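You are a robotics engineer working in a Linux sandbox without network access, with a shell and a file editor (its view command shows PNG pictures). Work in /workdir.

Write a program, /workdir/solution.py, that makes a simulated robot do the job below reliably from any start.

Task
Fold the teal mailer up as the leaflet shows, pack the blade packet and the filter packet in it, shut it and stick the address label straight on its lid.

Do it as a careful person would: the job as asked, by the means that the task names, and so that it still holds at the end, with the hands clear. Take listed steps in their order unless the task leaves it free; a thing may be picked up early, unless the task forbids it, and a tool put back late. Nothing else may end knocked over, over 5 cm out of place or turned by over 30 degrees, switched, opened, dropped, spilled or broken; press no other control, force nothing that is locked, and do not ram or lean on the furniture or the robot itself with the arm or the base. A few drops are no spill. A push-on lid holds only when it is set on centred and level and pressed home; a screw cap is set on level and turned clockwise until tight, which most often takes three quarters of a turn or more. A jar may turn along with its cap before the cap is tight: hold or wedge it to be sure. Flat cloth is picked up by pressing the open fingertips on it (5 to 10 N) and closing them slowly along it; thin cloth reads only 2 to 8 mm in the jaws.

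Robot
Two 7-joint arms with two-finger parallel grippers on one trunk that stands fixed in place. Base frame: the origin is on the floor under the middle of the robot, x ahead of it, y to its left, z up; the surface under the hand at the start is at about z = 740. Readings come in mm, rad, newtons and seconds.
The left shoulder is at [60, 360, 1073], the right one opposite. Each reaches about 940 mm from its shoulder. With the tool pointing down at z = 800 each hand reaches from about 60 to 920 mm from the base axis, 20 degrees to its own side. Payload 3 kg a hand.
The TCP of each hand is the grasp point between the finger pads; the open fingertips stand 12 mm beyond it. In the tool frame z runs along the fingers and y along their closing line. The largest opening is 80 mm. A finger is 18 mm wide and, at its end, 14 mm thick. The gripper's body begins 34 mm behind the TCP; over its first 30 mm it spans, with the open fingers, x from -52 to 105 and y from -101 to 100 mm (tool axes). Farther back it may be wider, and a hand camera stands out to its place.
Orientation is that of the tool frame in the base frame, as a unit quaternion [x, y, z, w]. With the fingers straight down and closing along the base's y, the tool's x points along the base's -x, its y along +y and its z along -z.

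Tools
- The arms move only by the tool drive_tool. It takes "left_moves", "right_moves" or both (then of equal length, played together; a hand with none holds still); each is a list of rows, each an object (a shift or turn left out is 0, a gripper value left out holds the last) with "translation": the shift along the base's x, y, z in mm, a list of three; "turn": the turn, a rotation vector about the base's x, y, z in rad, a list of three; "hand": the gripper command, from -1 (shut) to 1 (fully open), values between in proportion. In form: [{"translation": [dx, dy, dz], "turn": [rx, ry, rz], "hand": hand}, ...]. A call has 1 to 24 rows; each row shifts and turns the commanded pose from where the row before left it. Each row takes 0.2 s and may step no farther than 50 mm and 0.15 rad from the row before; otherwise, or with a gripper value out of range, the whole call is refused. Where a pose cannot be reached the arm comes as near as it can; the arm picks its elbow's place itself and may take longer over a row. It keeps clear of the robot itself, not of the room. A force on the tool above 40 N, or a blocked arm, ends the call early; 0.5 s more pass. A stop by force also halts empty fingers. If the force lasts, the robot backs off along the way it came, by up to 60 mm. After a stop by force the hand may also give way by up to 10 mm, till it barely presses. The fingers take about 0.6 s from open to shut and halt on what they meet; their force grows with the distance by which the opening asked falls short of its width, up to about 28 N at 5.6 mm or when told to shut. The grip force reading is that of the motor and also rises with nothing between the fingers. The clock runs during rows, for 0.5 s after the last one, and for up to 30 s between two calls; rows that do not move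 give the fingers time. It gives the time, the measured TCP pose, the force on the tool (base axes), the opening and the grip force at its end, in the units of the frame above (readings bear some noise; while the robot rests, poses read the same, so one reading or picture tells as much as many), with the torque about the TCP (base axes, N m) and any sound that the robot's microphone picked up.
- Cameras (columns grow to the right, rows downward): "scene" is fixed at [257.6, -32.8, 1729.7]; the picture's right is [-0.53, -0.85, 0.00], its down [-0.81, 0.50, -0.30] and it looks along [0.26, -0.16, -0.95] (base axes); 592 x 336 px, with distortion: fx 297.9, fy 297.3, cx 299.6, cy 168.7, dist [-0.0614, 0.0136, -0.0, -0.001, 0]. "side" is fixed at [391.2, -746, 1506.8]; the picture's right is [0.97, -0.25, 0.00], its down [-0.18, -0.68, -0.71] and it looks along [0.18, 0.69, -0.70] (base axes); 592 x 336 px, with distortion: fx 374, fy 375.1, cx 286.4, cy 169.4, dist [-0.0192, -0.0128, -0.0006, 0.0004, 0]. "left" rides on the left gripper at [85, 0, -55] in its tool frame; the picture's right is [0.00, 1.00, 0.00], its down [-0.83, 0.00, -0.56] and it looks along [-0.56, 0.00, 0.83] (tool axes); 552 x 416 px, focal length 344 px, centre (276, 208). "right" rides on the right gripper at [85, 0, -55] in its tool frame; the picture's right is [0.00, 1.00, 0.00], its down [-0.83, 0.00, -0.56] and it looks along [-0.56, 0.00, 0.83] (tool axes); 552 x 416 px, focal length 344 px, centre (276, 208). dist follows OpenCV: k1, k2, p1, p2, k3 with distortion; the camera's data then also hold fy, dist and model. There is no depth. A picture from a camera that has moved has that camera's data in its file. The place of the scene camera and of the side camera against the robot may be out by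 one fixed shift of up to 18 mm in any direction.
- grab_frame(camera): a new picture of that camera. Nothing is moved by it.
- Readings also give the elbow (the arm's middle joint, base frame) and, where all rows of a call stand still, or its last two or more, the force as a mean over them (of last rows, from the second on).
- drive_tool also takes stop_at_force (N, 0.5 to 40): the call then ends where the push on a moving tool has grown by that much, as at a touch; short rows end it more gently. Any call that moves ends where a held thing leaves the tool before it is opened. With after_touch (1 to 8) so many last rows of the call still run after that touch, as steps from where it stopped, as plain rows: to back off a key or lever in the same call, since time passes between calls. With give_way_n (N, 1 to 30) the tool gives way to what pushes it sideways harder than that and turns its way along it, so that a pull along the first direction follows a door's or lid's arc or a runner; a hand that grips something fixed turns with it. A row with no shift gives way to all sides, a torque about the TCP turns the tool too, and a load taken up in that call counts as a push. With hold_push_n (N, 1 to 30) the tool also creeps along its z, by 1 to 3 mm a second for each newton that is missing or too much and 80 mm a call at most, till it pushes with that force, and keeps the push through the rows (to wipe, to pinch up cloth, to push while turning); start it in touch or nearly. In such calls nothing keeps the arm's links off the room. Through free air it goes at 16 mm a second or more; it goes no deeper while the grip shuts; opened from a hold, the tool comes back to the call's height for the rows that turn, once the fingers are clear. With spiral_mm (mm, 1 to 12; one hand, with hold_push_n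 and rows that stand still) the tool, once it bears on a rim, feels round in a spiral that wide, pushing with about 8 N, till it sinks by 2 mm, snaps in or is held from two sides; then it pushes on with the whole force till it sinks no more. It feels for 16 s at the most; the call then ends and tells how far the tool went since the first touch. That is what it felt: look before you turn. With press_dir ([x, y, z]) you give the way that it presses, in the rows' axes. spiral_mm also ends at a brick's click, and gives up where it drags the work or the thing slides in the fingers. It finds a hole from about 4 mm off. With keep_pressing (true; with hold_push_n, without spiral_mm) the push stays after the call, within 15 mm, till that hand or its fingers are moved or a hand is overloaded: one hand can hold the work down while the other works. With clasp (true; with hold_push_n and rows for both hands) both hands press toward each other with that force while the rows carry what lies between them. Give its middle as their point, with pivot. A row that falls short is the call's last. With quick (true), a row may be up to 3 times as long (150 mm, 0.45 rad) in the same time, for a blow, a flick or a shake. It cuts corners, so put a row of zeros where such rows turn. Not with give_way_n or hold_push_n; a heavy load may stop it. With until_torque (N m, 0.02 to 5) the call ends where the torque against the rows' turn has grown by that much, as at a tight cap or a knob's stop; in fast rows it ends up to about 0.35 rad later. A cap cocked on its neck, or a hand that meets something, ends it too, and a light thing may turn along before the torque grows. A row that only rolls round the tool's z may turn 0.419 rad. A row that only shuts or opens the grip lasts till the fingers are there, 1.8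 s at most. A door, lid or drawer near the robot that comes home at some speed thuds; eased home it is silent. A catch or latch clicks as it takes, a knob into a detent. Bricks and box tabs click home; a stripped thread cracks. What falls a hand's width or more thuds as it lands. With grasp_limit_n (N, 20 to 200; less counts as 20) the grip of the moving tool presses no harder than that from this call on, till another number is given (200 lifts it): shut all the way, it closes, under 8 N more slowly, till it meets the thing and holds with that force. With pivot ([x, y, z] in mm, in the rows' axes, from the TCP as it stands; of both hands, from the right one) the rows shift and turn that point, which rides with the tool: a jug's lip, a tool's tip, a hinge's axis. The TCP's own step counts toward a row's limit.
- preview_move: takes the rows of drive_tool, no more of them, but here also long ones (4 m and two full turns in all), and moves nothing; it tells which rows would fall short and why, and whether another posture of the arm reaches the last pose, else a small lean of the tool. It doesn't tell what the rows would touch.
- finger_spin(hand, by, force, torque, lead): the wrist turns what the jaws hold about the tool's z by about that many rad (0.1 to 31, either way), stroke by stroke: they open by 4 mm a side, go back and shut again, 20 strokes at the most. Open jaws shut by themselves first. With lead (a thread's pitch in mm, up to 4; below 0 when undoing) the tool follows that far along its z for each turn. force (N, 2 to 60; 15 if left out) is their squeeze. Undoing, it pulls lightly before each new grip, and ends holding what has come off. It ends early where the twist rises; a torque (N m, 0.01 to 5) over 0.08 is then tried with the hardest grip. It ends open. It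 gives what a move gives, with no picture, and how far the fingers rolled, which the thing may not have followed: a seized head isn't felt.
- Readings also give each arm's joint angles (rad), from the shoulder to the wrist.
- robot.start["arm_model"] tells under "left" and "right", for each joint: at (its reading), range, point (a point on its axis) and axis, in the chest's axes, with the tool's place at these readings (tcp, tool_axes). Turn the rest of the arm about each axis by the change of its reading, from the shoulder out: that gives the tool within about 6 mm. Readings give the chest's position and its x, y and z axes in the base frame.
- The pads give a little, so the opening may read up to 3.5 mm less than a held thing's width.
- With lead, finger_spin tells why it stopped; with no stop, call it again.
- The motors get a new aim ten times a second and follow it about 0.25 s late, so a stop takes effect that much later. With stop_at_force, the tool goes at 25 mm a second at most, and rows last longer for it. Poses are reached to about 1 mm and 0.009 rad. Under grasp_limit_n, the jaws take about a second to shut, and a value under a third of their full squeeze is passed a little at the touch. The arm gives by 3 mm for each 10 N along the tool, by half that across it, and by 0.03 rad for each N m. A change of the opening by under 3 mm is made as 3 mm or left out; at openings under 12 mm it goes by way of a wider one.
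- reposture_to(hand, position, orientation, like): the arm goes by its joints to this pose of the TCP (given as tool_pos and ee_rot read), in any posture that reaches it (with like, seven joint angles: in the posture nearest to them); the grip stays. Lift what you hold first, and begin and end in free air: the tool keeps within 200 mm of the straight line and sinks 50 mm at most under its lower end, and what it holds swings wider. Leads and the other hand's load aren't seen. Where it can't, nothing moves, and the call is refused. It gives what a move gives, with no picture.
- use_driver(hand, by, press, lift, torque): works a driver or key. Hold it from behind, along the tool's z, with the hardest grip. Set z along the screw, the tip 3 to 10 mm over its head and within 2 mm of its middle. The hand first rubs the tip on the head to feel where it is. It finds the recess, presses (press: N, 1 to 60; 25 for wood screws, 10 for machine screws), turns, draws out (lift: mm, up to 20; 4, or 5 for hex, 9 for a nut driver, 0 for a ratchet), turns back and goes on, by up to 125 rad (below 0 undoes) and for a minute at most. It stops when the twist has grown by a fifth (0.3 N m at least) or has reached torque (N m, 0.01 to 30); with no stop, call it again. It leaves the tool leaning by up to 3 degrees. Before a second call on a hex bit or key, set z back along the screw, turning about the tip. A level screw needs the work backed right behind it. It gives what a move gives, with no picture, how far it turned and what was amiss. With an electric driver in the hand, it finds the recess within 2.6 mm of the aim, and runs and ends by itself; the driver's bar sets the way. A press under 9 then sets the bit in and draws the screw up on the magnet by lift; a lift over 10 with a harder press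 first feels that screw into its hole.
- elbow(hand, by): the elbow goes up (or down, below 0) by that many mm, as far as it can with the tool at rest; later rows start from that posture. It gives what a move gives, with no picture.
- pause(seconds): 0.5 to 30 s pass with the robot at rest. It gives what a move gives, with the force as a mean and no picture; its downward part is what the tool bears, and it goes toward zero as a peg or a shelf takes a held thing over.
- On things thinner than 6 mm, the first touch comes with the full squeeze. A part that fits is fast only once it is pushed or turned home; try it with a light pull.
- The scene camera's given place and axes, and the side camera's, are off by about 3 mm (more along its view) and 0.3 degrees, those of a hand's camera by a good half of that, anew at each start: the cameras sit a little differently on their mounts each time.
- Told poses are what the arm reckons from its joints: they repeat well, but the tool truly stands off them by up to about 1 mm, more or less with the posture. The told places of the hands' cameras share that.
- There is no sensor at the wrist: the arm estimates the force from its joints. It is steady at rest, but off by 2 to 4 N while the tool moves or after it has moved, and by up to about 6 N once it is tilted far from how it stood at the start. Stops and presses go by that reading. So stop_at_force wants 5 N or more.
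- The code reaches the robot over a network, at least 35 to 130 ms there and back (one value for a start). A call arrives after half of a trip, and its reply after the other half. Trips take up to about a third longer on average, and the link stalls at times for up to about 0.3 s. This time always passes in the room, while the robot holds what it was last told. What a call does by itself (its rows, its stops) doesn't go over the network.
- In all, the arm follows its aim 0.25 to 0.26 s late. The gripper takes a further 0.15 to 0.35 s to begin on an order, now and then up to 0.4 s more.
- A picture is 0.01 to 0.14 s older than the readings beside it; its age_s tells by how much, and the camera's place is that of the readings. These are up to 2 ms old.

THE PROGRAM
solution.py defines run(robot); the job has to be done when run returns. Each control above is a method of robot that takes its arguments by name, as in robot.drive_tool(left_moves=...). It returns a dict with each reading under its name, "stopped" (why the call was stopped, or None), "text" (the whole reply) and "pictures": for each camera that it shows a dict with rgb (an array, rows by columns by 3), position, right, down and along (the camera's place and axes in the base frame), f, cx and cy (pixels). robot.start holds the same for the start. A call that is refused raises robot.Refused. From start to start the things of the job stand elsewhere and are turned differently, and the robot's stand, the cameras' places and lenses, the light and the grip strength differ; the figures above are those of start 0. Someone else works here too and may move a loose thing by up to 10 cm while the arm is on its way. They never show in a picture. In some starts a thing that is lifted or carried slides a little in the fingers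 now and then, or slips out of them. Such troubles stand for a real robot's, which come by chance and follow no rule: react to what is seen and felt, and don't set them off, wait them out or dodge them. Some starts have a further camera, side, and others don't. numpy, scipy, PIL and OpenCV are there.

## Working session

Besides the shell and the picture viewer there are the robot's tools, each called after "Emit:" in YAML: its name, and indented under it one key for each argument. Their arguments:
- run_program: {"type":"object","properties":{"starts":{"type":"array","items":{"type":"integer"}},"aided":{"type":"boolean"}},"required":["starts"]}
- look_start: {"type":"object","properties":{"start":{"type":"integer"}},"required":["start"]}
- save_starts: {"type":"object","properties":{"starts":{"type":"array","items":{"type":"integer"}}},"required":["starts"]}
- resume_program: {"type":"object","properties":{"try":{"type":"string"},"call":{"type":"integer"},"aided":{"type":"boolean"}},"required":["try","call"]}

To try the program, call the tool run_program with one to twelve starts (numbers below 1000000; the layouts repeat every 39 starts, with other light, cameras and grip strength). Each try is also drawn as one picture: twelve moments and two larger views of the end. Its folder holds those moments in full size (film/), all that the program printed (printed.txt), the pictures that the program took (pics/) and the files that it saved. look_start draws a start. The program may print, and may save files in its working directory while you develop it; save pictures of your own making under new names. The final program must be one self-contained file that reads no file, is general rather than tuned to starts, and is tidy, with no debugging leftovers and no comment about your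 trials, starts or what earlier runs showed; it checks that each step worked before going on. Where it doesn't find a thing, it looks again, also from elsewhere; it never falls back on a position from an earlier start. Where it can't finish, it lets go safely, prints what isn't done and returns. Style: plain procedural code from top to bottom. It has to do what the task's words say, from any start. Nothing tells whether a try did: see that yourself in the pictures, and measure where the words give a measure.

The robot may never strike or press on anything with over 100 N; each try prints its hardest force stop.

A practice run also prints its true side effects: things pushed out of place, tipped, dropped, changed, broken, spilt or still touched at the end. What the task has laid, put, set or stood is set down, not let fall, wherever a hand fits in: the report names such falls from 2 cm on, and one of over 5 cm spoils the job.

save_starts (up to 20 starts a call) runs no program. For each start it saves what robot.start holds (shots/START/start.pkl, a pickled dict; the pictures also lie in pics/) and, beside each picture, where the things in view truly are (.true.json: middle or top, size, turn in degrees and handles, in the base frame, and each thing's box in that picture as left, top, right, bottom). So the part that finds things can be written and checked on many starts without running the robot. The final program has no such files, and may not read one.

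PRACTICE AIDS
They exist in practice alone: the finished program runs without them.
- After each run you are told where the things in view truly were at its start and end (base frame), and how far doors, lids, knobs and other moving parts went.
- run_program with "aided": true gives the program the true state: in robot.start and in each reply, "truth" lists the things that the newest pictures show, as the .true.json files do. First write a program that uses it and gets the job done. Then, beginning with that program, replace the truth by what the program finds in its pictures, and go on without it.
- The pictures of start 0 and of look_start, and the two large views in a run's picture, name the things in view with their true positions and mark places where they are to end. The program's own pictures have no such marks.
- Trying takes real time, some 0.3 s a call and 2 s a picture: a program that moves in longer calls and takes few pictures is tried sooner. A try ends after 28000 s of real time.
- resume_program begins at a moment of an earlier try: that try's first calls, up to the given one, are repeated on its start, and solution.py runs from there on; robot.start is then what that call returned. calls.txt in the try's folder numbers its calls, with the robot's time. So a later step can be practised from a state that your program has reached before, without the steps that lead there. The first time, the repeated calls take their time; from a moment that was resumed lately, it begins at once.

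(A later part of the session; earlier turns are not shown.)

```bash
cd /workdir && tools/mkfinal && cp solution.py out/final_090.py && wc -l solution.py && diff out/final_088.py solution.py
```

```text
unused: ['run'] dups: set()
long: [] lines 1874 triple blanks 0
unbound: set()
1874 solution.py
757c757,758
<     Thin things count as low, thick ones as tall, and those that stand at the back as leaning on the wall."""
---
>     Thin things count as low, thick ones as tall, and those that stand at the back as leaning on the wall.
>     Towards the back, narrow gaps are closed, since the shaded side of a pale thing looks like wood."""
768c769,770
<     tall = cv2.morphologyEx(np.uint8(other), cv2.MORPH_OPEN, np.ones((13, 13), np.uint8)) > 0
---
>     joined = cv2.morphologyEx(np.uint8(other & (x > S['edge'] + 310)), cv2.MORPH_CLOSE, np.ones((21, 21), np.uint8))
>     tall = cv2.morphologyEx(joined | other, cv2.MORPH_OPEN, np.ones((13, 13), np.uint8)) > 0
948,949c950,952
<              'gap': min(80, PACKETS[name][turn == 0] + spare),
<              'drawback': abs(shift) / 14 + abs(lean) / 5 + (24 - spare) / 4 + 3 * (turn != packing_turn)}
---
>              'gap': min(80, PACKETS[name][turn == 0] + spare), 'kind': (name, turn, shift, lean),
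>              'drawback': abs(shift) / 14 + abs(lean) / 5 + (24 - spare) / 4 + 3 * (turn != packing_turn)
>              + 8 * S['blocked'].count((name, turn, shift, lean))}
1538c1541,1545
<     move({'left': on_packet(hold, S['pose'][name])}, stop_at_force=12)
---
>     try:
>         move({'left': on_packet(hold, S['pose'][name])}, stop_at_force=12)
>     except Trouble:
>         S['blocked'].append(hold['kind'])
>         raise
1846c1853
<     S['latched'], S['label grip'] = dict.fromkeys(HANDS, False), None
---
>     S['latched'], S['label grip'], S['blocked'] = dict.fromkeys(HANDS, False), None, []
```

Emit:
run_program:
  starts: [897,901,902,904,905,907,911,913,915,917,921,927]

```text
start 897: the program ran to its end; ended at 1074 s after 524 calls; force stops 0; side effects: none; picture: runs/090_start897/film.png
truly, at the start (base frame, mm): teal mailer middle [653.0, -98.0, 741.0], turned 101.0 degrees; blade packet middle [492.0, 114.0, 748.0], turned 94.0 degrees; teal mailer inside top [649.0, -98.0, 743.0], turned 101.0 degrees; filter packet middle [736.0, 183.0, 748.0], turned -141.0 degrees; address label middle [644.0, -459.0, 815.0], turned -93.0 degrees; yellow charging plug middle [624.0, 281.0, 746.0], turned -90.0 degrees; red charging lead middle [503.0, 305.0, 743.0]; yellow charging plug middle [624.0, 329.0, 746.0], turned -90.0 degrees; teal mailer right inner wall middle [618.0, 81.0, 741.0], turned to 0.0 degrees (shut 90.0, open 0.0); yellow charging plug middle [624.0, 389.0, 746.0], turned -90.0 degrees; teal mailer right wall top middle [624.0, 49.0, 741.0], turned to 0.0 degrees (shut 90.0, open 0.0); teal mailer left lid wing middle [510.0, -226.0, 741.0], turned to 0.0 degrees (shut 90.0, open 0.0); red charging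 lead middle [503.0, 413.0, 743.0]; teal mailer right outer wall middle [630.0, 18.0, 741.0], turned to -0.0 degrees (shut 90.0, open 0.0); teal mailer left back ear middle [594.0, -220.0, 741.0], turned to 0.0 degrees (shut 90.0, open 0.0); yellow charging plug middle [624.0, 437.0, 746.0], turned -90.0 degrees
truly, at the end (base frame, mm): teal mailer middle [539.0, -44.0, 741.0], turned 87.0 degrees; blade packet middle [511.0, -39.0, 751.0], turned 86.0 degrees; teal mailer inside top [535.0, -44.0, 743.0], turned 87.0 degrees; filter packet middle [555.0, -44.0, 751.0], turned -93.0 degrees; address label middle [537.0, -24.0, 799.0], turned -93.0 degrees; teal mailer left wall top middle [534.0, -129.0, 800.0], turned to 89.8 degrees (shut 90.0, open 0.0); teal mailer right wall top middle [544.0, 41.0, 800.0], turned to 88.7 degrees (shut 90.0, open 0.0); teal mailer left outer wall middle [534.0, -133.0, 771.0], turned to 89.5 degrees (shut 90.0, open 0.0); teal mailer left lid wing middle [534.0, -120.0, 776.0], turned to 92.7 degrees (shut 90.0, open 0.0); teal mailer right outer wall middle [544.0, 44.0, 771.0], turned to 89.5 degrees (shut 90.0, open 0.0); teal mailer left front ear middle [565.0, -131.0, 769.0], turned to 89.5 degrees (shut 90.0, open 0.0); teal mailer left inner wall middle [535.0, -126.0, 771.0], turned to 89.5 degrees (shut 90.0, open 0.0); teal mailer right lid wing middle [543.0, 32.0, 776.0], turned to 91.9 degrees (shut 90.0, open 0.0); teal mailer right inner wall middle [543.0, 37.0, 771.0], turned to 90.6 degrees (shut 90.0, open 0.0); teal mailer right back ear middle [514.0, 42.0, 769.0], turned to 89.5 degrees (shut 90.0, open 0.0); teal mailer left back ear middle [505.0, -128.0, 769.0], turned to 89.5 degrees (shut 90.0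, open 0.0)
truly, parts that move: teal mailer right inner wall turns from 90 (shut) to 0 (open) degrees: 0 at the start, -0.8 to 110.9 on the way, 90.6 at the end; teal mailer right wall top turns from 90 (shut) to 0 (open) degrees: 0 at the start, -0.9 to 99.1 on the way, 88.7 at the end; teal mailer left lid wing turns from 90 (shut) to 0 (open) degrees: 0 at the start, 0 to 155.9 on the way, 92.7 at the end; teal mailer right outer wall turns from 90 (shut) to 0 (open) degrees: -0 at the start, -1.7 to 90.5 on the way, 89.5 at the end; teal mailer left back ear turns from 90 (shut) to 0 (open) degrees: 0 at the start, -3.2 to 135 on the way, 89.5 at the end; teal mailer lid turns from 90 (shut) to 0 (open) degrees: -0 at the start, -132.7 to 91.5 on the way, 91.2 at the end; teal mailer back wall turns from 90 (shut) to 0 (open) degrees: -0 at the start, -0.1 to 136.2 on the way, 91.3 at the end; teal mailer tuck flap turns from 90 (shut) to 0 (open) degrees: -0 at the start, -17.6 to 171.9 on the way, 88.3 at the end
The mailer is folded, packed, shut and labelled.

start 901: the program ran to its end; ended at 1084 s after 540 calls; force stops 0; side effects: none; picture: runs/090_start901/film.png
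truly, at the start (base frame, mm): teal mailer middle [487.0, -152.0, 741.0], turned -99.0 degrees; blade packet middle [570.0, 125.0, 748.0], turned -125.0 degrees; teal mailer inside top [491.0, -152.0, 743.0], turned -99.0 degrees; filter packet middle [435.0, 170.0, 748.0], turned -94.0 degrees; address label middle [602.0, -460.0, 815.0], turned -69.0 degrees; label feeder middle [645.0, -444.0, 777.0], turned -69.0 degrees; teal mailer right inner wall middle [458.0, -331.0, 741.0], turned to 0.0 degrees (shut 90.0, open 0.0); teal mailer right wall top middle [463.0, -300.0, 741.0], turned to 0.0 degrees (shut 90.0, open 0.0); teal mailer right back ear middle [550.0, -272.0, 741.0], turned to 0.0 degrees (shut 90.0, open 0.0); teal mailer right outer wall middle [468.0, -268.0, 741.0], turned to -0.0 degrees (shut 90.0, open 0.0); teal mailer right lid wing middle [634.0, -276.0, 741.0], turned to 0.0 degrees (shut 90.0, open 0.0); teal mailer right front ear middle [389.0, -246.0, 741.0], turned to -0.0 degrees (shut 90.0, open 0.0); yellow charging plug middle [624.0, 281.0, 746.0], turned -90.0 degrees; teal mailer back wall middle [570.0, -165.0, 741.0], turned to -0.0 degrees (shut 90.0, open 0.0); yellow charging plug middle [624.0, 329.0, 746.0], turned -90.0 degrees; teal mailer lid middle [650.0, -179.0, 741.0], turned to -0.0 degrees (shut 90.0, open 0.0)
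truly, at the end (base frame, mm): teal mailer middle [539.0, -42.0, 741.0], turned 87.0 degrees; blade packet middle [510.0, -39.0, 751.0], turned -93.0 degrees; teal mailer inside top [535.0, -42.0, 743.0], turned 87.0 degrees; filter packet middle [552.0, -42.0, 751.0], turned -93.0 degrees; address label middle [540.0, -19.0, 799.0], turned -94.0 degrees; teal mailer left wall top middle [534.0, -127.0, 800.0], turned to 88.1 degrees (shut 90.0, open 0.0); teal mailer right wall top middle [544.0, 43.0, 800.0], turned to 88.6 degrees (shut 90.0, open 0.0); teal mailer left outer wall middle [534.0, -131.0, 771.0], turned to 89.5 degrees (shut 90.0, open 0.0); teal mailer left lid wing middle [534.0, -118.0, 776.0], turned to 92.1 degrees (shut 90.0, open 0.0); teal mailer right outer wall middle [544.0, 46.0, 771.0], turned to 89.5 degrees (shut 90.0, open 0.0); teal mailer left inner wall middle [534.0, -124.0, 771.0], turned to 91.2 degrees (shut 90.0, open 0.0); teal mailer left front ear middle [565.0, -129.0, 769.0], turned to 89.5 degrees (shut 90.0, open 0.0); teal mailer right lid wing middle [543.0, 34.0, 776.0], turned to 92.8 degrees (shut 90.0, open 0.0); teal mailer right inner wall middle [544.0, 39.0, 771.0], turned to 90.7 degrees (shut 90.0, open 0.0); teal mailer left back ear middle [504.0, -126.0, 769.0], turned to 89.5 degrees (shut 90.0, open 0.0); teal mailer right back ear middle [514.0, 44.0, 769.0], turned to 89.5 degrees (shut 90.0, open 0.0)
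truly, parts that move: teal mailer right inner wall turns from 90 (shut) to 0 (open) degrees: 0 at the start, -0.4 to 109.7 on the way, 90.7 at the end; teal mailer right wall top turns from 90 (shut) to 0 (open) degrees: 0 at the start, -0.6 to 99.2 on the way, 88.6 at the end; teal mailer right back ear turns from 90 (shut) to 0 (open) degrees: 0 at the start, -1.3 to 135.1 on the way, 89.5 at the end; teal mailer right outer wall turns from 90 (shut) to 0 (open) degrees: -0 at the start, -2.5 to 90.4 on the way, 89.5 at the end; teal mailer right lid wing turns from 90 (shut) to 0 (open) degrees: 0 at the start, 0 to 155.9 on the way, 92.8 at the end; teal mailer right front ear turns from 90 (shut) to 0 (open) degrees: -0 at the start, -57.4 to 150.4 on the way, 89.5 at the end; teal mailer back wall turns from 90 (shut) to 0 (open) degrees: -0 at the start, -0.1 to 135.4 on the way, 91.3 at the end; teal mailer lid turns from 90 (shut) to 0 (open) degrees: -0 at the start, -133.5 to 91.5 on the way, 91.3 at the end
Trying from elsewhere: reposture_to was refused: it found no way there; nothing moved
The mailer is folded, packed, shut and labelled.

start 902: the program ran to its end; ended at 983 s after 485 calls; force stops 0; side effects: none; picture: runs/090_start902/film.png
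truly, at the start (base frame, mm): teal mailer middle [531.0, -42.0, 741.0], turned -83.0 degrees; blade packet middle [735.0, 276.0, 748.0], turned -159.0 degrees; teal mailer inside top [535.0, -42.0, 743.0], turned -83.0 degrees; filter packet middle [627.0, 152.0, 748.0], turned 34.0 degrees; address label middle [639.0, -369.0, 815.0], turned -85.0 degrees; teal mailer right inner wall middle [552.0, -223.0, 741.0], turned to 0.0 degrees (shut 90.0, open 0.0); teal mailer right wall top middle [548.0, -191.0, 741.0], turned to 0.0 degrees (shut 90.0, open 0.0); teal mailer right outer wall middle [545.0, -159.0, 741.0], turned to -0.0 degrees (shut 90.0, open 0.0); teal mailer right front ear middle [462.0, -160.0, 741.0], turned to -0.0 degrees (shut 90.0, open 0.0); teal mailer left back ear middle [599.0, 75.0, 741.0], turned to 0.0 degrees (shut 90.0, open 0.0); teal mailer left inner wall middle [509.0, 138.0, 741.0], turned to 0.0 degrees (shut 90.0, open 0.0); teal mailer left lid wing middle [683.0, 75.0, 741.0], turned to 0.0 degrees (shut 90.0, open 0.0); teal mailer left wall top middle [513.0, 106.0, 741.0], turned to 0.0 degrees (shut 90.0, open 0.0); teal mailer right back ear middle [625.0, -141.0, 741.0], turned to 0.0 degrees (shut 90.0, open 0.0); teal mailer left outer wall middle [517.0, 74.0, 741.0], turned to -0.0 degrees (shut 90.0, open 0.0); yellow charging plug middle [674.0, 381.0, 746.0], turned -90.0 degrees
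truly, at the end (base frame, mm): teal mailer middle [537.0, -41.0, 741.0], turned 85.0 degrees; blade packet middle [507.0, -34.0, 751.0], turned 86.0 degrees; teal mailer inside top [533.0, -41.0, 743.0], turned 85.0 degrees; filter packet middle [551.0, -40.0, 751.0], turned 86.0 degrees; address label middle [537.0, -21.0, 799.0], turned -94.0 degrees; teal mailer left wall top middle [530.0, -126.0, 800.0], turned to 89.0 degrees (shut 90.0, open 0.0); teal mailer right wall top middle [544.0, 44.0, 800.0], turned to 88.2 degrees (shut 90.0, open 0.0); teal mailer left outer wall middle [530.0, -130.0, 771.0], turned to 89.5 degrees (shut 90.0, open 0.0); teal mailer left lid wing middle [530.0, -117.0, 776.0], turned to 91.9 degrees (shut 90.0, open 0.0); teal mailer left front ear middle [561.0, -129.0, 769.0], turned to 89.5 degrees (shut 90.0, open 0.0); teal mailer left inner wall middle [530.0, -123.0, 771.0], turned to 90.3 degrees (shut 90.0, open 0.0); teal mailer right outer wall middle [544.0, 47.0, 771.0], turned to 89.5 degrees (shut 90.0, open 0.0); teal mailer right lid wing middle [542.0, 35.0, 776.0], turned to 91.4 degrees (shut 90.0, open 0.0); teal mailer right back ear middle [514.0, 46.0, 769.0], turned to 89.5 degrees (shut 90.0, open 0.0); teal mailer right inner wall middle [544.0, 40.0, 771.0], turned to 91.1 degrees (shut 90.0, open 0.0); teal mailer left back ear middle [500.0, -124.0, 769.0], turned to 89.5 degrees (shut 90.0, open 0.0)
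truly, parts that move: teal mailer right inner wall turns from 90 (shut) to 0 (open) degrees: 0 at the start, -0.6 to 110.1 on the way, 91.1 at the end; teal mailer right wall top turns from 90 (shut) to 0 (open) degrees: 0 at the start, -0.7 to 99.2 on the way, 88.2 at the end; teal mailer right outer wall turns from 90 (shut) to 0 (open) degrees: -0 at the start, -2 to 90.4 on the way, 89.5 at the end; teal mailer right front ear turns from 90 (shut) to 0 (open) degrees: -0 at the start, -57.6 to 151 on the way, 89.5 at the end; teal mailer left back ear turns from 90 (shut) to 0 (open) degrees: 0 at the start, -1.9 to 135.1 on the way, 89.5 at the end; teal mailer left inner wall turns from 90 (shut) to 0 (open) degrees: 0 at the start, 0 to 108.5 on the way, 90.3 at the end; teal mailer left lid wing turns from 90 (shut) to 0 (open) degrees: 0 at the start, 0 to 154.8 on the way, 91.9 at the end; teal mailer left wall top turns from 90 (shut) to 0 (open) degrees: 0 at the start, 0 to 98.8 on the way, 89 at the end
The mailer is folded, packed, shut and labelled.

start 904: the program ran to its end; ended at 1137 s after 547 calls; force stops 0; side effects: none; picture: runs/090_start904/film.png
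truly, at the start (base frame, mm): teal mailer middle [492.0, -180.0, 741.0], turned -78.0 degrees; blade packet middle [698.0, 198.0, 748.0], turned 137.0 degrees; teal mailer inside top [496.0, -179.0, 743.0], turned -78.0 degrees; filter packet middle [653.0, 85.0, 748.0], turned -33.0 degrees; address label middle [589.0, -449.0, 815.0], turned -64.0 degrees; teal mailer right front ear middle [435.0, -303.0, 741.0], turned to -0.0 degrees (shut 90.0, open 0.0); teal mailer front wall middle [411.0, -197.0, 741.0], turned to 0.0 degrees (shut 90.0, open 0.0); teal mailer right outer wall middle [516.0, -295.0, 741.0], turned to -0.0 degrees (shut 90.0, open 0.0); teal mailer right wall top middle [523.0, -326.0, 741.0], turned to 0.0 degrees (shut 90.0, open 0.0); teal mailer right inner wall middle [530.0, -358.0, 741.0], turned to 0.0 degrees (shut 90.0, open 0.0); teal mailer right back ear middle [595.0, -269.0, 741.0], turned to 0.0 degrees (shut 90.0, open 0.0); teal mailer back wall middle [574.0, -163.0, 741.0], turned to -0.0 degrees (shut 90.0, open 0.0); teal mailer left front ear middle [390.0, -90.0, 741.0], turned to -0.0 degrees (shut 90.0, open 0.0); teal mailer left outer wall middle [468.0, -65.0, 741.0], turned to -0.0 degrees (shut 90.0, open 0.0); yellow charging plug middle [624.0, 281.0, 746.0], turned -90.0 degrees; label feeder middle [630.0, -429.0, 777.0], turned -64.0 degrees
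truly, at the end (base frame, mm): teal mailer middle [539.0, -44.0, 741.0], turned 86.0 degrees; blade packet middle [510.0, -42.0, 751.0], turned 87.0 degrees; filter packet middle [552.0, -44.0, 751.0], turned 86.0 degrees; address label middle [540.0, -24.0, 799.0], turned -94.0 degrees; teal mailer left wall top middle [534.0, -129.0, 800.0], turned to 89.4 degrees (shut 90.0, open 0.0); teal mailer right wall top middle [544.0, 41.0, 800.0], turned to 89.3 degrees (shut 90.0, open 0.0); teal mailer left outer wall middle [534.0, -132.0, 771.0], turned to 89.5 degrees (shut 90.0, open 0.0); teal mailer right outer wall middle [545.0, 45.0, 771.0], turned to 89.5 degrees (shut 90.0, open 0.0); teal mailer left lid wing middle [534.0, -120.0, 776.0], turned to 92.1 degrees (shut 90.0, open 0.0); teal mailer right lid wing middle [543.0, 32.0, 776.0], turned to 92.1 degrees (shut 90.0, open 0.0); teal mailer left front ear middle [565.0, -131.0, 769.0], turned to 89.5 degrees (shut 90.0, open 0.0); teal mailer left inner wall middle [534.0, -125.0, 771.0], turned to 89.9 degrees (shut 90.0, open 0.0); teal mailer right inner wall middle [544.0, 38.0, 771.0], turned to 90.0 degrees (shut 90.0, open 0.0); teal mailer right back ear middle [515.0, 43.0, 769.0], turned to 89.5 degrees (shut 90.0, open 0.0); label feeder middle [630.0, -429.0, 777.0], turned -64.0 degrees; teal mailer right front ear middle [575.0, 39.0, 769.0], turned to 89.5 degrees (shut 90.0, open 0.0)
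truly, parts that move: teal mailer right front ear turns from 90 (shut) to 0 (open) degrees: -0 at the start, -55.1 to 149.6 on the way, 89.5 at the end; teal mailer front wall turns from 90 (shut) to 0 (open) degrees: 0 at the start, 0 to 153.8 on the way, 89.2 at the end; teal mailer right outer wall turns from 90 (shut) to 0 (open) degrees: -0 at the start, -2 to 90.5 on the way, 89.5 at the end; teal mailer right wall top turns from 90 (shut) to 0 (open) degrees: 0 at the start, -0.4 to 99 on the way, 89.3 at the end; teal mailer right inner wall turns from 90 (shut) to 0 (open) degrees: 0 at the start, -0.3 to 109.8 on the way, 90 at the end; teal mailer right back ear turns from 90 (shut) to 0 (open) degrees: 0 at the start, -1.4 to 135.3 on the way, 89.5 at the end; teal mailer back wall turns from 90 (shut) to 0 (open) degrees: -0 at the start, -0.1 to 135.2 on the way, 91.2 at the end; teal mailer left front ear turns from 90 (shut) to 0 (open) degrees: -0 at the start, -55.1 to 150.3 on the way, 89.5 at the end
The mailer is folded, packed, shut and labelled.

start 905: the program ran to its end; ended at 1131 s after 557 calls; force stops 0; side effects: none; picture: runs/090_start905/film.png
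truly, at the start (base frame, mm): teal mailer middle [485.0, -171.0, 741.0], turned -96.0 degrees; blade packet middle [533.0, 150.0, 748.0], turned -168.0 degrees; teal mailer inside top [489.0, -172.0, 743.0], turned -96.0 degrees; filter packet middle [662.0, 106.0, 748.0], turned 40.0 degrees; address label middle [546.0, -448.0, 815.0], turned -92.0 degrees; teal mailer left inner wall middle [503.0, 10.0, 741.0], turned to 0.0 degrees (shut 90.0, open 0.0); teal mailer left wall top middle [500.0, -22.0, 741.0], turned to 0.0 degrees (shut 90.0, open 0.0); teal mailer left outer wall middle [497.0, -54.0, 741.0], turned to -0.0 degrees (shut 90.0, open 0.0); label feeder middle [592.0, -450.0, 777.0], turned -92.0 degrees; teal mailer left front ear middle [414.0, -55.0, 741.0], turned to -0.0 degrees (shut 90.0, open 0.0); teal mailer right inner wall middle [467.0, -352.0, 741.0], turned to 0.0 degrees (shut 90.0, open 0.0); teal mailer right wall top middle [470.0, -320.0, 741.0], turned to 0.0 degrees (shut 90.0, open 0.0); teal mailer right outer wall middle [474.0, -288.0, 741.0], turned to -0.0 degrees (shut 90.0, open 0.0); teal mailer left back ear middle [577.0, -71.0, 741.0], turned to 0.0 degrees (shut 90.0, open 0.0); teal mailer right back ear middle [556.0, -287.0, 741.0], turned to 0.0 degrees (shut 90.0, open 0.0); teal mailer right front ear middle [393.0, -271.0, 741.0], turned to -0.0 degrees (shut 90.0, open 0.0)
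truly, at the end (base frame, mm): teal mailer middle [541.0, -44.0, 741.0], turned 86.0 degrees; blade packet middle [510.0, -41.0, 751.0], turned 87.0 degrees; teal mailer inside top [537.0, -44.0, 743.0], turned 86.0 degrees; filter packet middle [553.0, -44.0, 751.0], turned 87.0 degrees; address label middle [537.0, -25.0, 799.0], turned -93.0 degrees; teal mailer left wall top middle [535.0, -129.0, 800.0], turned to 89.5 degrees (shut 90.0, open 0.0); teal mailer right wall top middle [546.0, 41.0, 800.0], turned to 89.3 degrees (shut 90.0, open 0.0); teal mailer left outer wall middle [535.0, -133.0, 771.0], turned to 89.5 degrees (shut 90.0, open 0.0); teal mailer left lid wing middle [535.0, -121.0, 776.0], turned to 91.6 degrees (shut 90.0, open 0.0); teal mailer left inner wall middle [535.0, -126.0, 771.0], turned to 89.8 degrees (shut 90.0, open 0.0); teal mailer left front ear middle [566.0, -131.0, 770.0], turned to 89.5 degrees (shut 90.0, open 0.0); teal mailer left back ear middle [506.0, -128.0, 769.0], turned to 89.5 degrees (shut 90.0, open 0.0); teal mailer right outer wall middle [546.0, 44.0, 771.0], turned to 89.5 degrees (shut 90.0, open 0.0); teal mailer right lid wing middle [545.0, 33.0, 776.0], turned to 89.9 degrees (shut 90.0, open 0.0); teal mailer right back ear middle [516.0, 42.0, 769.0], turned to 89.5 degrees (shut 90.0, open 0.0); teal mailer right inner wall middle [546.0, 37.0, 771.0], turned to 89.9 degrees (shut 90.0, open 0.0)
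truly, parts that move: teal mailer left inner wall turns from 90 (shut) to 0 (open) degrees: 0 at the start, 0 to 108.4 on the way, 89.8 at the end; teal mailer left wall top turns from 90 (shut) to 0 (open) degrees: 0 at the start, 0 to 99.1 on the way, 89.5 at the end; teal mailer left outer wall turns from 90 (shut) to 0 (open) degrees: -0 at the start, -0 to 90.5 on the way, 89.5 at the end; teal mailer left front ear turns from 90 (shut) to 0 (open) degrees: -0 at the start, -48.6 to 149 on the way, 89.5 at the end; teal mailer right inner wall turns from 90 (shut) to 0 (open) degrees: 0 at the start, -0.6 to 110.4 on the way, 89.9 at the end; teal mailer right wall top turns from 90 (shut) to 0 (open) degrees: 0 at the start, -0.8 to 99.2 on the way, 89.3 at the end; teal mailer right outer wall turns from 90 (shut) to 0 (open) degrees: -0 at the start, -2.1 to 90.5 on the way, 89.5 at the end; teal mailer left back ear turns from 90 (shut) to 0 (open) degrees: 0 at the start, -0.4 to 135.8 on the way, 89.5 at the end
The mailer is folded, packed, shut and labelled.

start 907: the program ran to its end; ended at 1006 s after 505 calls; force stops 0; side effects: none; picture: runs/090_start907/film.png
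truly, at the start (base frame, mm): teal mailer middle [449.0, -66.0, 741.0], turned -93.0 degrees; blade packet middle [567.0, 185.0, 748.0], turned -153.0 degrees; teal mailer inside top [453.0, -67.0, 743.0], turned -93.0 degrees; filter packet middle [721.0, 119.0, 748.0], turned -110.0 degrees; address label middle [644.0, -365.0, 815.0], turned -69.0 degrees; label feeder middle [687.0, -349.0, 777.0], turned -69.0 degrees; teal mailer right inner wall middle [440.0, -248.0, 741.0], turned to 0.0 degrees (shut 90.0, open 0.0); teal mailer left inner wall middle [457.0, 115.0, 741.0], turned to 0.0 degrees (shut 90.0, open 0.0); teal mailer left back ear middle [535.0, 38.0, 741.0], turned to 0.0 degrees (shut 90.0, open 0.0); teal mailer left wall top middle [456.0, 83.0, 741.0], turned to 0.0 degrees (shut 90.0, open 0.0); teal mailer right wall top middle [441.0, -216.0, 741.0], turned to 0.0 degrees (shut 90.0, open 0.0); teal mailer left lid wing middle [618.0, 24.0, 741.0], turned to 0.0 degrees (shut 90.0, open 0.0); teal mailer right back ear middle [525.0, -179.0, 741.0], turned to 0.0 degrees (shut 90.0, open 0.0); teal mailer left outer wall middle [454.0, 51.0, 741.0], turned to -0.0 degrees (shut 90.0, open 0.0); yellow charging plug middle [624.0, 331.0, 746.0], turned -90.0 degrees; teal mailer right outer wall middle [443.0, -184.0, 741.0], turned to -0.0 degrees (shut 90.0, open 0.0)
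truly, at the end (base frame, mm): teal mailer middle [549.0, -28.0, 741.0], turned 86.0 degrees; blade packet middle [519.0, -29.0, 751.0], turned 86.0 degrees; teal mailer inside top [545.0, -28.0, 743.0], turned 86.0 degrees; filter packet middle [561.0, -30.0, 751.0], turned -93.0 degrees; address label middle [548.0, -11.0, 799.0], turned -93.0 degrees; teal mailer right wall top middle [555.0, 57.0, 800.0], turned to 90.3 degrees (shut 90.0, open 0.0); teal mailer left wall top middle [543.0, -113.0, 800.0], turned to 88.3 degrees (shut 90.0, open 0.0); label feeder middle [687.0, -349.0, 777.0], turned -69.0 degrees; teal mailer right outer wall middle [555.0, 60.0, 771.0], turned to 89.5 degrees (shut 90.0, open 0.0); teal mailer left outer wall middle [543.0, -117.0, 771.0], turned to 89.5 degrees (shut 90.0, open 0.0); teal mailer right lid wing middle [553.0, 47.0, 776.0], turned to 93.0 degrees (shut 90.0, open 0.0); teal mailer left lid wing middle [543.0, -105.0, 776.0], turned to 91.1 degrees (shut 90.0, open 0.0); teal mailer left front ear middle [574.0, -115.0, 769.0], turned to 89.5 degrees (shut 90.0, open 0.0); teal mailer right back ear middle [525.0, 59.0, 769.0], turned to 89.5 degrees (shut 90.0, open 0.0); teal mailer right inner wall middle [555.0, 53.0, 771.0], turned to 89.0 degrees (shut 90.0, open 0.0); teal mailer left inner wall middle [543.0, -109.0, 771.0], turned to 91.0 degrees (shut 90.0, open 0.0)
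truly, parts that move: teal mailer right inner wall turns from 90 (shut) to 0 (open) degrees: 0 at the start, -1.1 to 104.9 on the way, 89 at the end; teal mailer left inner wall turns from 90 (shut) to 0 (open) degrees: 0 at the start, 0 to 111.3 on the way, 91 at the end; teal mailer left back ear turns from 90 (shut) to 0 (open) degrees: 0 at the start, -3.5 to 135.3 on the way, 89.5 at the end; teal mailer left wall top turns from 90 (shut) to 0 (open) degrees: 0 at the start, 0 to 99 on the way, 88.3 at the end; teal mailer right wall top turns from 90 (shut) to 0 (open) degrees: 0 at the start, -1.2 to 99 on the way, 90.3 at the end; teal mailer left lid wing turns from 90 (shut) to 0 (open) degrees: 0 at the start, 0 to 153.1 on the way, 91.1 at the end; teal mailer right back ear turns from 90 (shut) to 0 (open) degrees: 0 at the start, -1.1 to 135.1 on the way, 89.5 at the end; teal mailer left outer wall turns from 90 (shut) to 0 (open) degrees: -0 at the start, -0 to 90.4 on the way, 89.5 at the end
The mailer is folded, packed, shut and labelled.

start 911: the program ran to its end; ended at 666 s after 337 calls; force stops 6, the hardest at 46 N; side effects: none; picture: runs/090_start911/film.png
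truly, at the start (base frame, mm): teal mailer middle [528.0, -49.0, 741.0], turned -119.0 degrees; blade packet middle [746.0, 119.0, 748.0], turned 57.0 degrees; teal mailer inside top [532.0, -50.0, 743.0], turned -119.0 degrees; filter packet middle [526.0, 199.0, 748.0], turned 109.0 degrees; address label middle [556.0, -402.0, 815.0], turned -95.0 degrees; teal mailer left front ear middle [509.0, 86.0, 741.0], turned to -0.0 degrees (shut 90.0, open 0.0); teal mailer left inner wall middle [616.0, 110.0, 741.0], turned to 0.0 degrees (shut 90.0, open 0.0); teal mailer left wall top middle [601.0, 83.0, 741.0], turned to 0.0 degrees (shut 90.0, open 0.0); teal mailer left outer wall middle [585.0, 54.0, 741.0], turned to -0.0 degrees (shut 90.0, open 0.0); yellow charging plug middle [624.0, 331.0, 746.0], turned -90.0 degrees; teal mailer right inner wall middle [440.0, -207.0, 741.0], turned to 0.0 degrees (shut 90.0, open 0.0); red charging lead middle [503.0, 355.0, 743.0]; teal mailer right wall top middle [456.0, -180.0, 741.0], turned to 0.0 degrees (shut 90.0, open 0.0); teal mailer left back ear middle [652.0, 7.0, 741.0], turned to 0.0 degrees (shut 90.0, open 0.0); teal mailer right outer wall middle [471.0, -151.0, 741.0], turned to -0.0 degrees (shut 90.0, open 0.0); teal mailer front wall middle [456.0, -8.0, 741.0], turned to 0.0 degrees (shut 90.0, open 0.0)
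truly, at the end (base frame, mm): teal mailer middle [617.0, -57.0, 742.0], turned 91.0 degrees; blade packet middle [439.0, 257.0, 748.0], turned 90.0 degrees; teal mailer inside top [613.0, -57.0, 743.0], turned 91.0 degrees; filter packet middle [658.0, 217.0, 748.0], turned 0.0 degrees; address label middle [556.0, -402.0, 815.0], turned -95.0 degrees; label feeder middle [602.0, -406.0, 777.0], turned -95.0 degrees; teal mailer left inner wall middle [621.0, -239.0, 742.0], turned to -0.0 degrees (shut 90.0, open 0.0); teal mailer right inner wall middle [613.0, 125.0, 742.0], turned to 0.0 degrees (shut 90.0, open 0.0); teal mailer left wall top middle [621.0, -207.0, 742.0], turned to 0.0 degrees (shut 90.0, open 0.0); teal mailer right wall top middle [614.0, 93.0, 742.0], turned to 0.0 degrees (shut 90.0, open 0.0); teal mailer left front ear middle [687.0, -161.0, 769.0], turned to -32.3 degrees (shut 90.0, open 0.0); teal mailer left back ear middle [538.0, -167.0, 742.0], turned to 1.2 degrees (shut 90.0, open 0.0); teal mailer left outer wall middle [620.0, -175.0, 742.0], turned to 0.3 degrees (shut 90.0, open 0.0); teal mailer right front ear middle [682.0, 49.0, 769.0], turned to -32.3 degrees (shut 90.0, open 0.0); teal mailer right outer wall middle [615.0, 60.0, 742.0], turned to 0.0 degrees (shut 90.0, open 0.0); yellow charging plug middle [624.0, 331.0, 746.0], turned -90.0 degrees
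truly, parts that move: teal mailer left front ear turns from 90 (shut) to 0 (open) degrees: -0 at the start, -58.9 to 0.1 on the way, -32.3 at the end; teal mailer left inner wall turns from 90 (shut) to 0 (open) degrees: 0 at the start, 0 to 0 on the way, -0 at the end; teal mailer left wall top turns from 90 (shut) to 0 (open) degrees: 0 at the start, 0 to 0 on the way, 0 at the end; teal mailer left outer wall turns from 90 (shut) to 0 (open) degrees: -0 at the start, -0.1 to 0.8 on the way, 0.3 at the end; teal mailer right inner wall turns from 90 (shut) to 0 (open) degrees: 0 at the start, 0 to 0 on the way, 0 at the end; teal mailer right wall top turns from 90 (shut) to 0 (open) degrees: 0 at the start, 0 to 0.1 on the way, 0 at the end; teal mailer left back ear turns from 90 (shut) to 0 (open) degrees: 0 at the start, 0 to 1.2 on the way, 1.2 at the end; teal mailer right outer wall turns from 90 (shut) to 0 (open) degrees: -0 at the start, -0 to 0.9 on the way, 0 at the end
Trouble with folding the left wing: stopped in row 6 (left hand): the force on the tool passed its limit at 44 N (the readings are from after the stop); the commanded pose is now the measured one
Trouble with folding the left wing: stopped in row 6 (left hand): the force on the tool passed its limit at 44 N (the readings are from after the stop); the commanded pose is now the measured one
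Trouble with folding the left wing: stopped in row 10 (right hand): the force on the tool passed its limit at 40 N (the readings are from after the stop); the commanded pose is now the measured one
Trouble with folding the left wing: stopped in row 6 (left hand): the force on the tool passed its limit at 44 N (the readings are from after the stop); the commanded pose is now the measured one
Trouble with folding the left wing: stopped in row 6 (left hand): the force on the tool passed its limit at 44 N (the readings are from after the stop); the commanded pose is now the measured one
Trouble with folding the left wing: stopped in row 6 (left hand): the force on the tool passed its limit at 46 N (the readings are from after the stop); the commanded pose is now the measured one
Stopped (gave up on folding the left wing). Not done: folding the mailer, packing it, shutting it, labelling it.

start 913: the program ran to its end; ended at 1049 s after 527 calls; force stops 1, the hardest at 40 N; side effects: none; picture: runs/090_start913/film.png
truly, at the start (base frame, mm): teal mailer middle [513.0, -56.0, 741.0], turned -61.0 degrees; blade packet middle [462.0, 234.0, 748.0], turned 164.0 degrees; teal mailer inside top [517.0, -55.0, 743.0], turned -61.0 degrees; filter packet middle [585.0, 253.0, 748.0], turned -19.0 degrees; address label middle [609.0, -414.0, 815.0], turned -80.0 degrees; yellow charging plug middle [624.0, 331.0, 746.0], turned -90.0 degrees; red charging lead middle [503.0, 355.0, 743.0]; teal mailer left lid wing middle [610.0, 110.0, 741.0], turned to 0.0 degrees (shut 90.0, open 0.0); yellow charging plug middle [624.0, 379.0, 746.0], turned -90.0 degrees; teal mailer left back ear middle [532.0, 78.0, 741.0], turned to 0.0 degrees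 (shut 90.0, open 0.0); teal mailer right front ear middle [494.0, -191.0, 741.0], turned to -0.0 degrees (shut 90.0, open 0.0); teal mailer right outer wall middle [570.0, -159.0, 741.0], turned to -0.0 degrees (shut 90.0, open 0.0); teal mailer right wall top middle [586.0, -187.0, 741.0], turned to 0.0 degrees (shut 90.0, open 0.0); teal mailer left inner wall middle [425.0, 102.0, 741.0], turned to 0.0 degrees (shut 90.0, open 0.0); teal mailer right inner wall middle [601.0, -215.0, 741.0], turned to 0.0 degrees (shut 90.0, open 0.0); teal mailer left wall top middle [440.0, 75.0, 741.0], turned to 0.0 degrees (shut 90.0, open 0.0)
truly, at the end (base frame, mm): teal mailer middle [536.0, -44.0, 741.0], turned 87.0 degrees; blade packet middle [506.0, -42.0, 751.0], turned 87.0 degrees; teal mailer inside top [532.0, -43.0, 743.0], turned 87.0 degrees; filter packet middle [550.0, -43.0, 751.0], turned 87.0 degrees; address label middle [533.0, -23.0, 799.0], turned -93.0 degrees; teal mailer left wall top middle [531.0, -129.0, 800.0], turned to 88.0 degrees (shut 90.0, open 0.0); teal mailer right wall top middle [541.0, 41.0, 800.0], turned to 89.1 degrees (shut 90.0, open 0.0); teal mailer left outer wall middle [530.0, -132.0, 771.0], turned to 89.5 degrees (shut 90.0, open 0.0); teal mailer left lid wing middle [530.0, -119.0, 776.0], turned to 93.3 degrees (shut 90.0, open 0.0); teal mailer right outer wall middle [541.0, 45.0, 771.0], turned to 89.5 degrees (shut 90.0, open 0.0); teal mailer left inner wall middle [531.0, -125.0, 771.0], turned to 91.2 degrees (shut 90.0, open 0.0); teal mailer left front ear middle [561.0, -130.0, 769.0], turned to 89.5 degrees (shut 90.0, open 0.0); teal mailer right lid wing middle [540.0, 33.0, 776.0], turned to 90.4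 degrees (shut 90.0, open 0.0); teal mailer right inner wall middle [541.0, 38.0, 771.0], turned to 90.2 degrees (shut 90.0, open 0.0); teal mailer left back ear middle [501.0, -127.0, 769.0], turned to 89.5 degrees (shut 90.0, open 0.0); teal mailer right back ear middle [511.0, 43.0, 769.0], turned to 89.5 degrees (shut 90.0, open 0.0)
truly, parts that move: teal mailer left lid wing turns from 90 (shut) to 0 (open) degrees: 0 at the start, 0 to 156.8 on the way, 93.3 at the end; teal mailer left back ear turns from 90 (shut) to 0 (open) degrees: 0 at the start, -0.6 to 135.9 on the way, 89.5 at the end; teal mailer right front ear turns from 90 (shut) to 0 (open) degrees: -0 at the start, -56.1 to 149.8 on the way, 89.5 at the end; teal mailer right outer wall turns from 90 (shut) to 0 (open) degrees: -0 at the start, -0.9 to 90.5 on the way, 89.5 at the end; teal mailer right wall top turns from 90 (shut) to 0 (open) degrees: 0 at the start, -0.1 to 99.2 on the way, 89.1 at the end; teal mailer left inner wall turns from 90 (shut) to 0 (open) degrees: 0 at the start, 0 to 108.8 on the way, 91.2 at the end; teal mailer right inner wall turns from 90 (shut) to 0 (open) degrees: 0 at the start, 0 to 105.3 on the way, 90.2 at the end; teal mailer left wall top turns from 90 (shut) to 0 (open) degrees: 0 at the start, 0 to 99 on the way, 88 at the end
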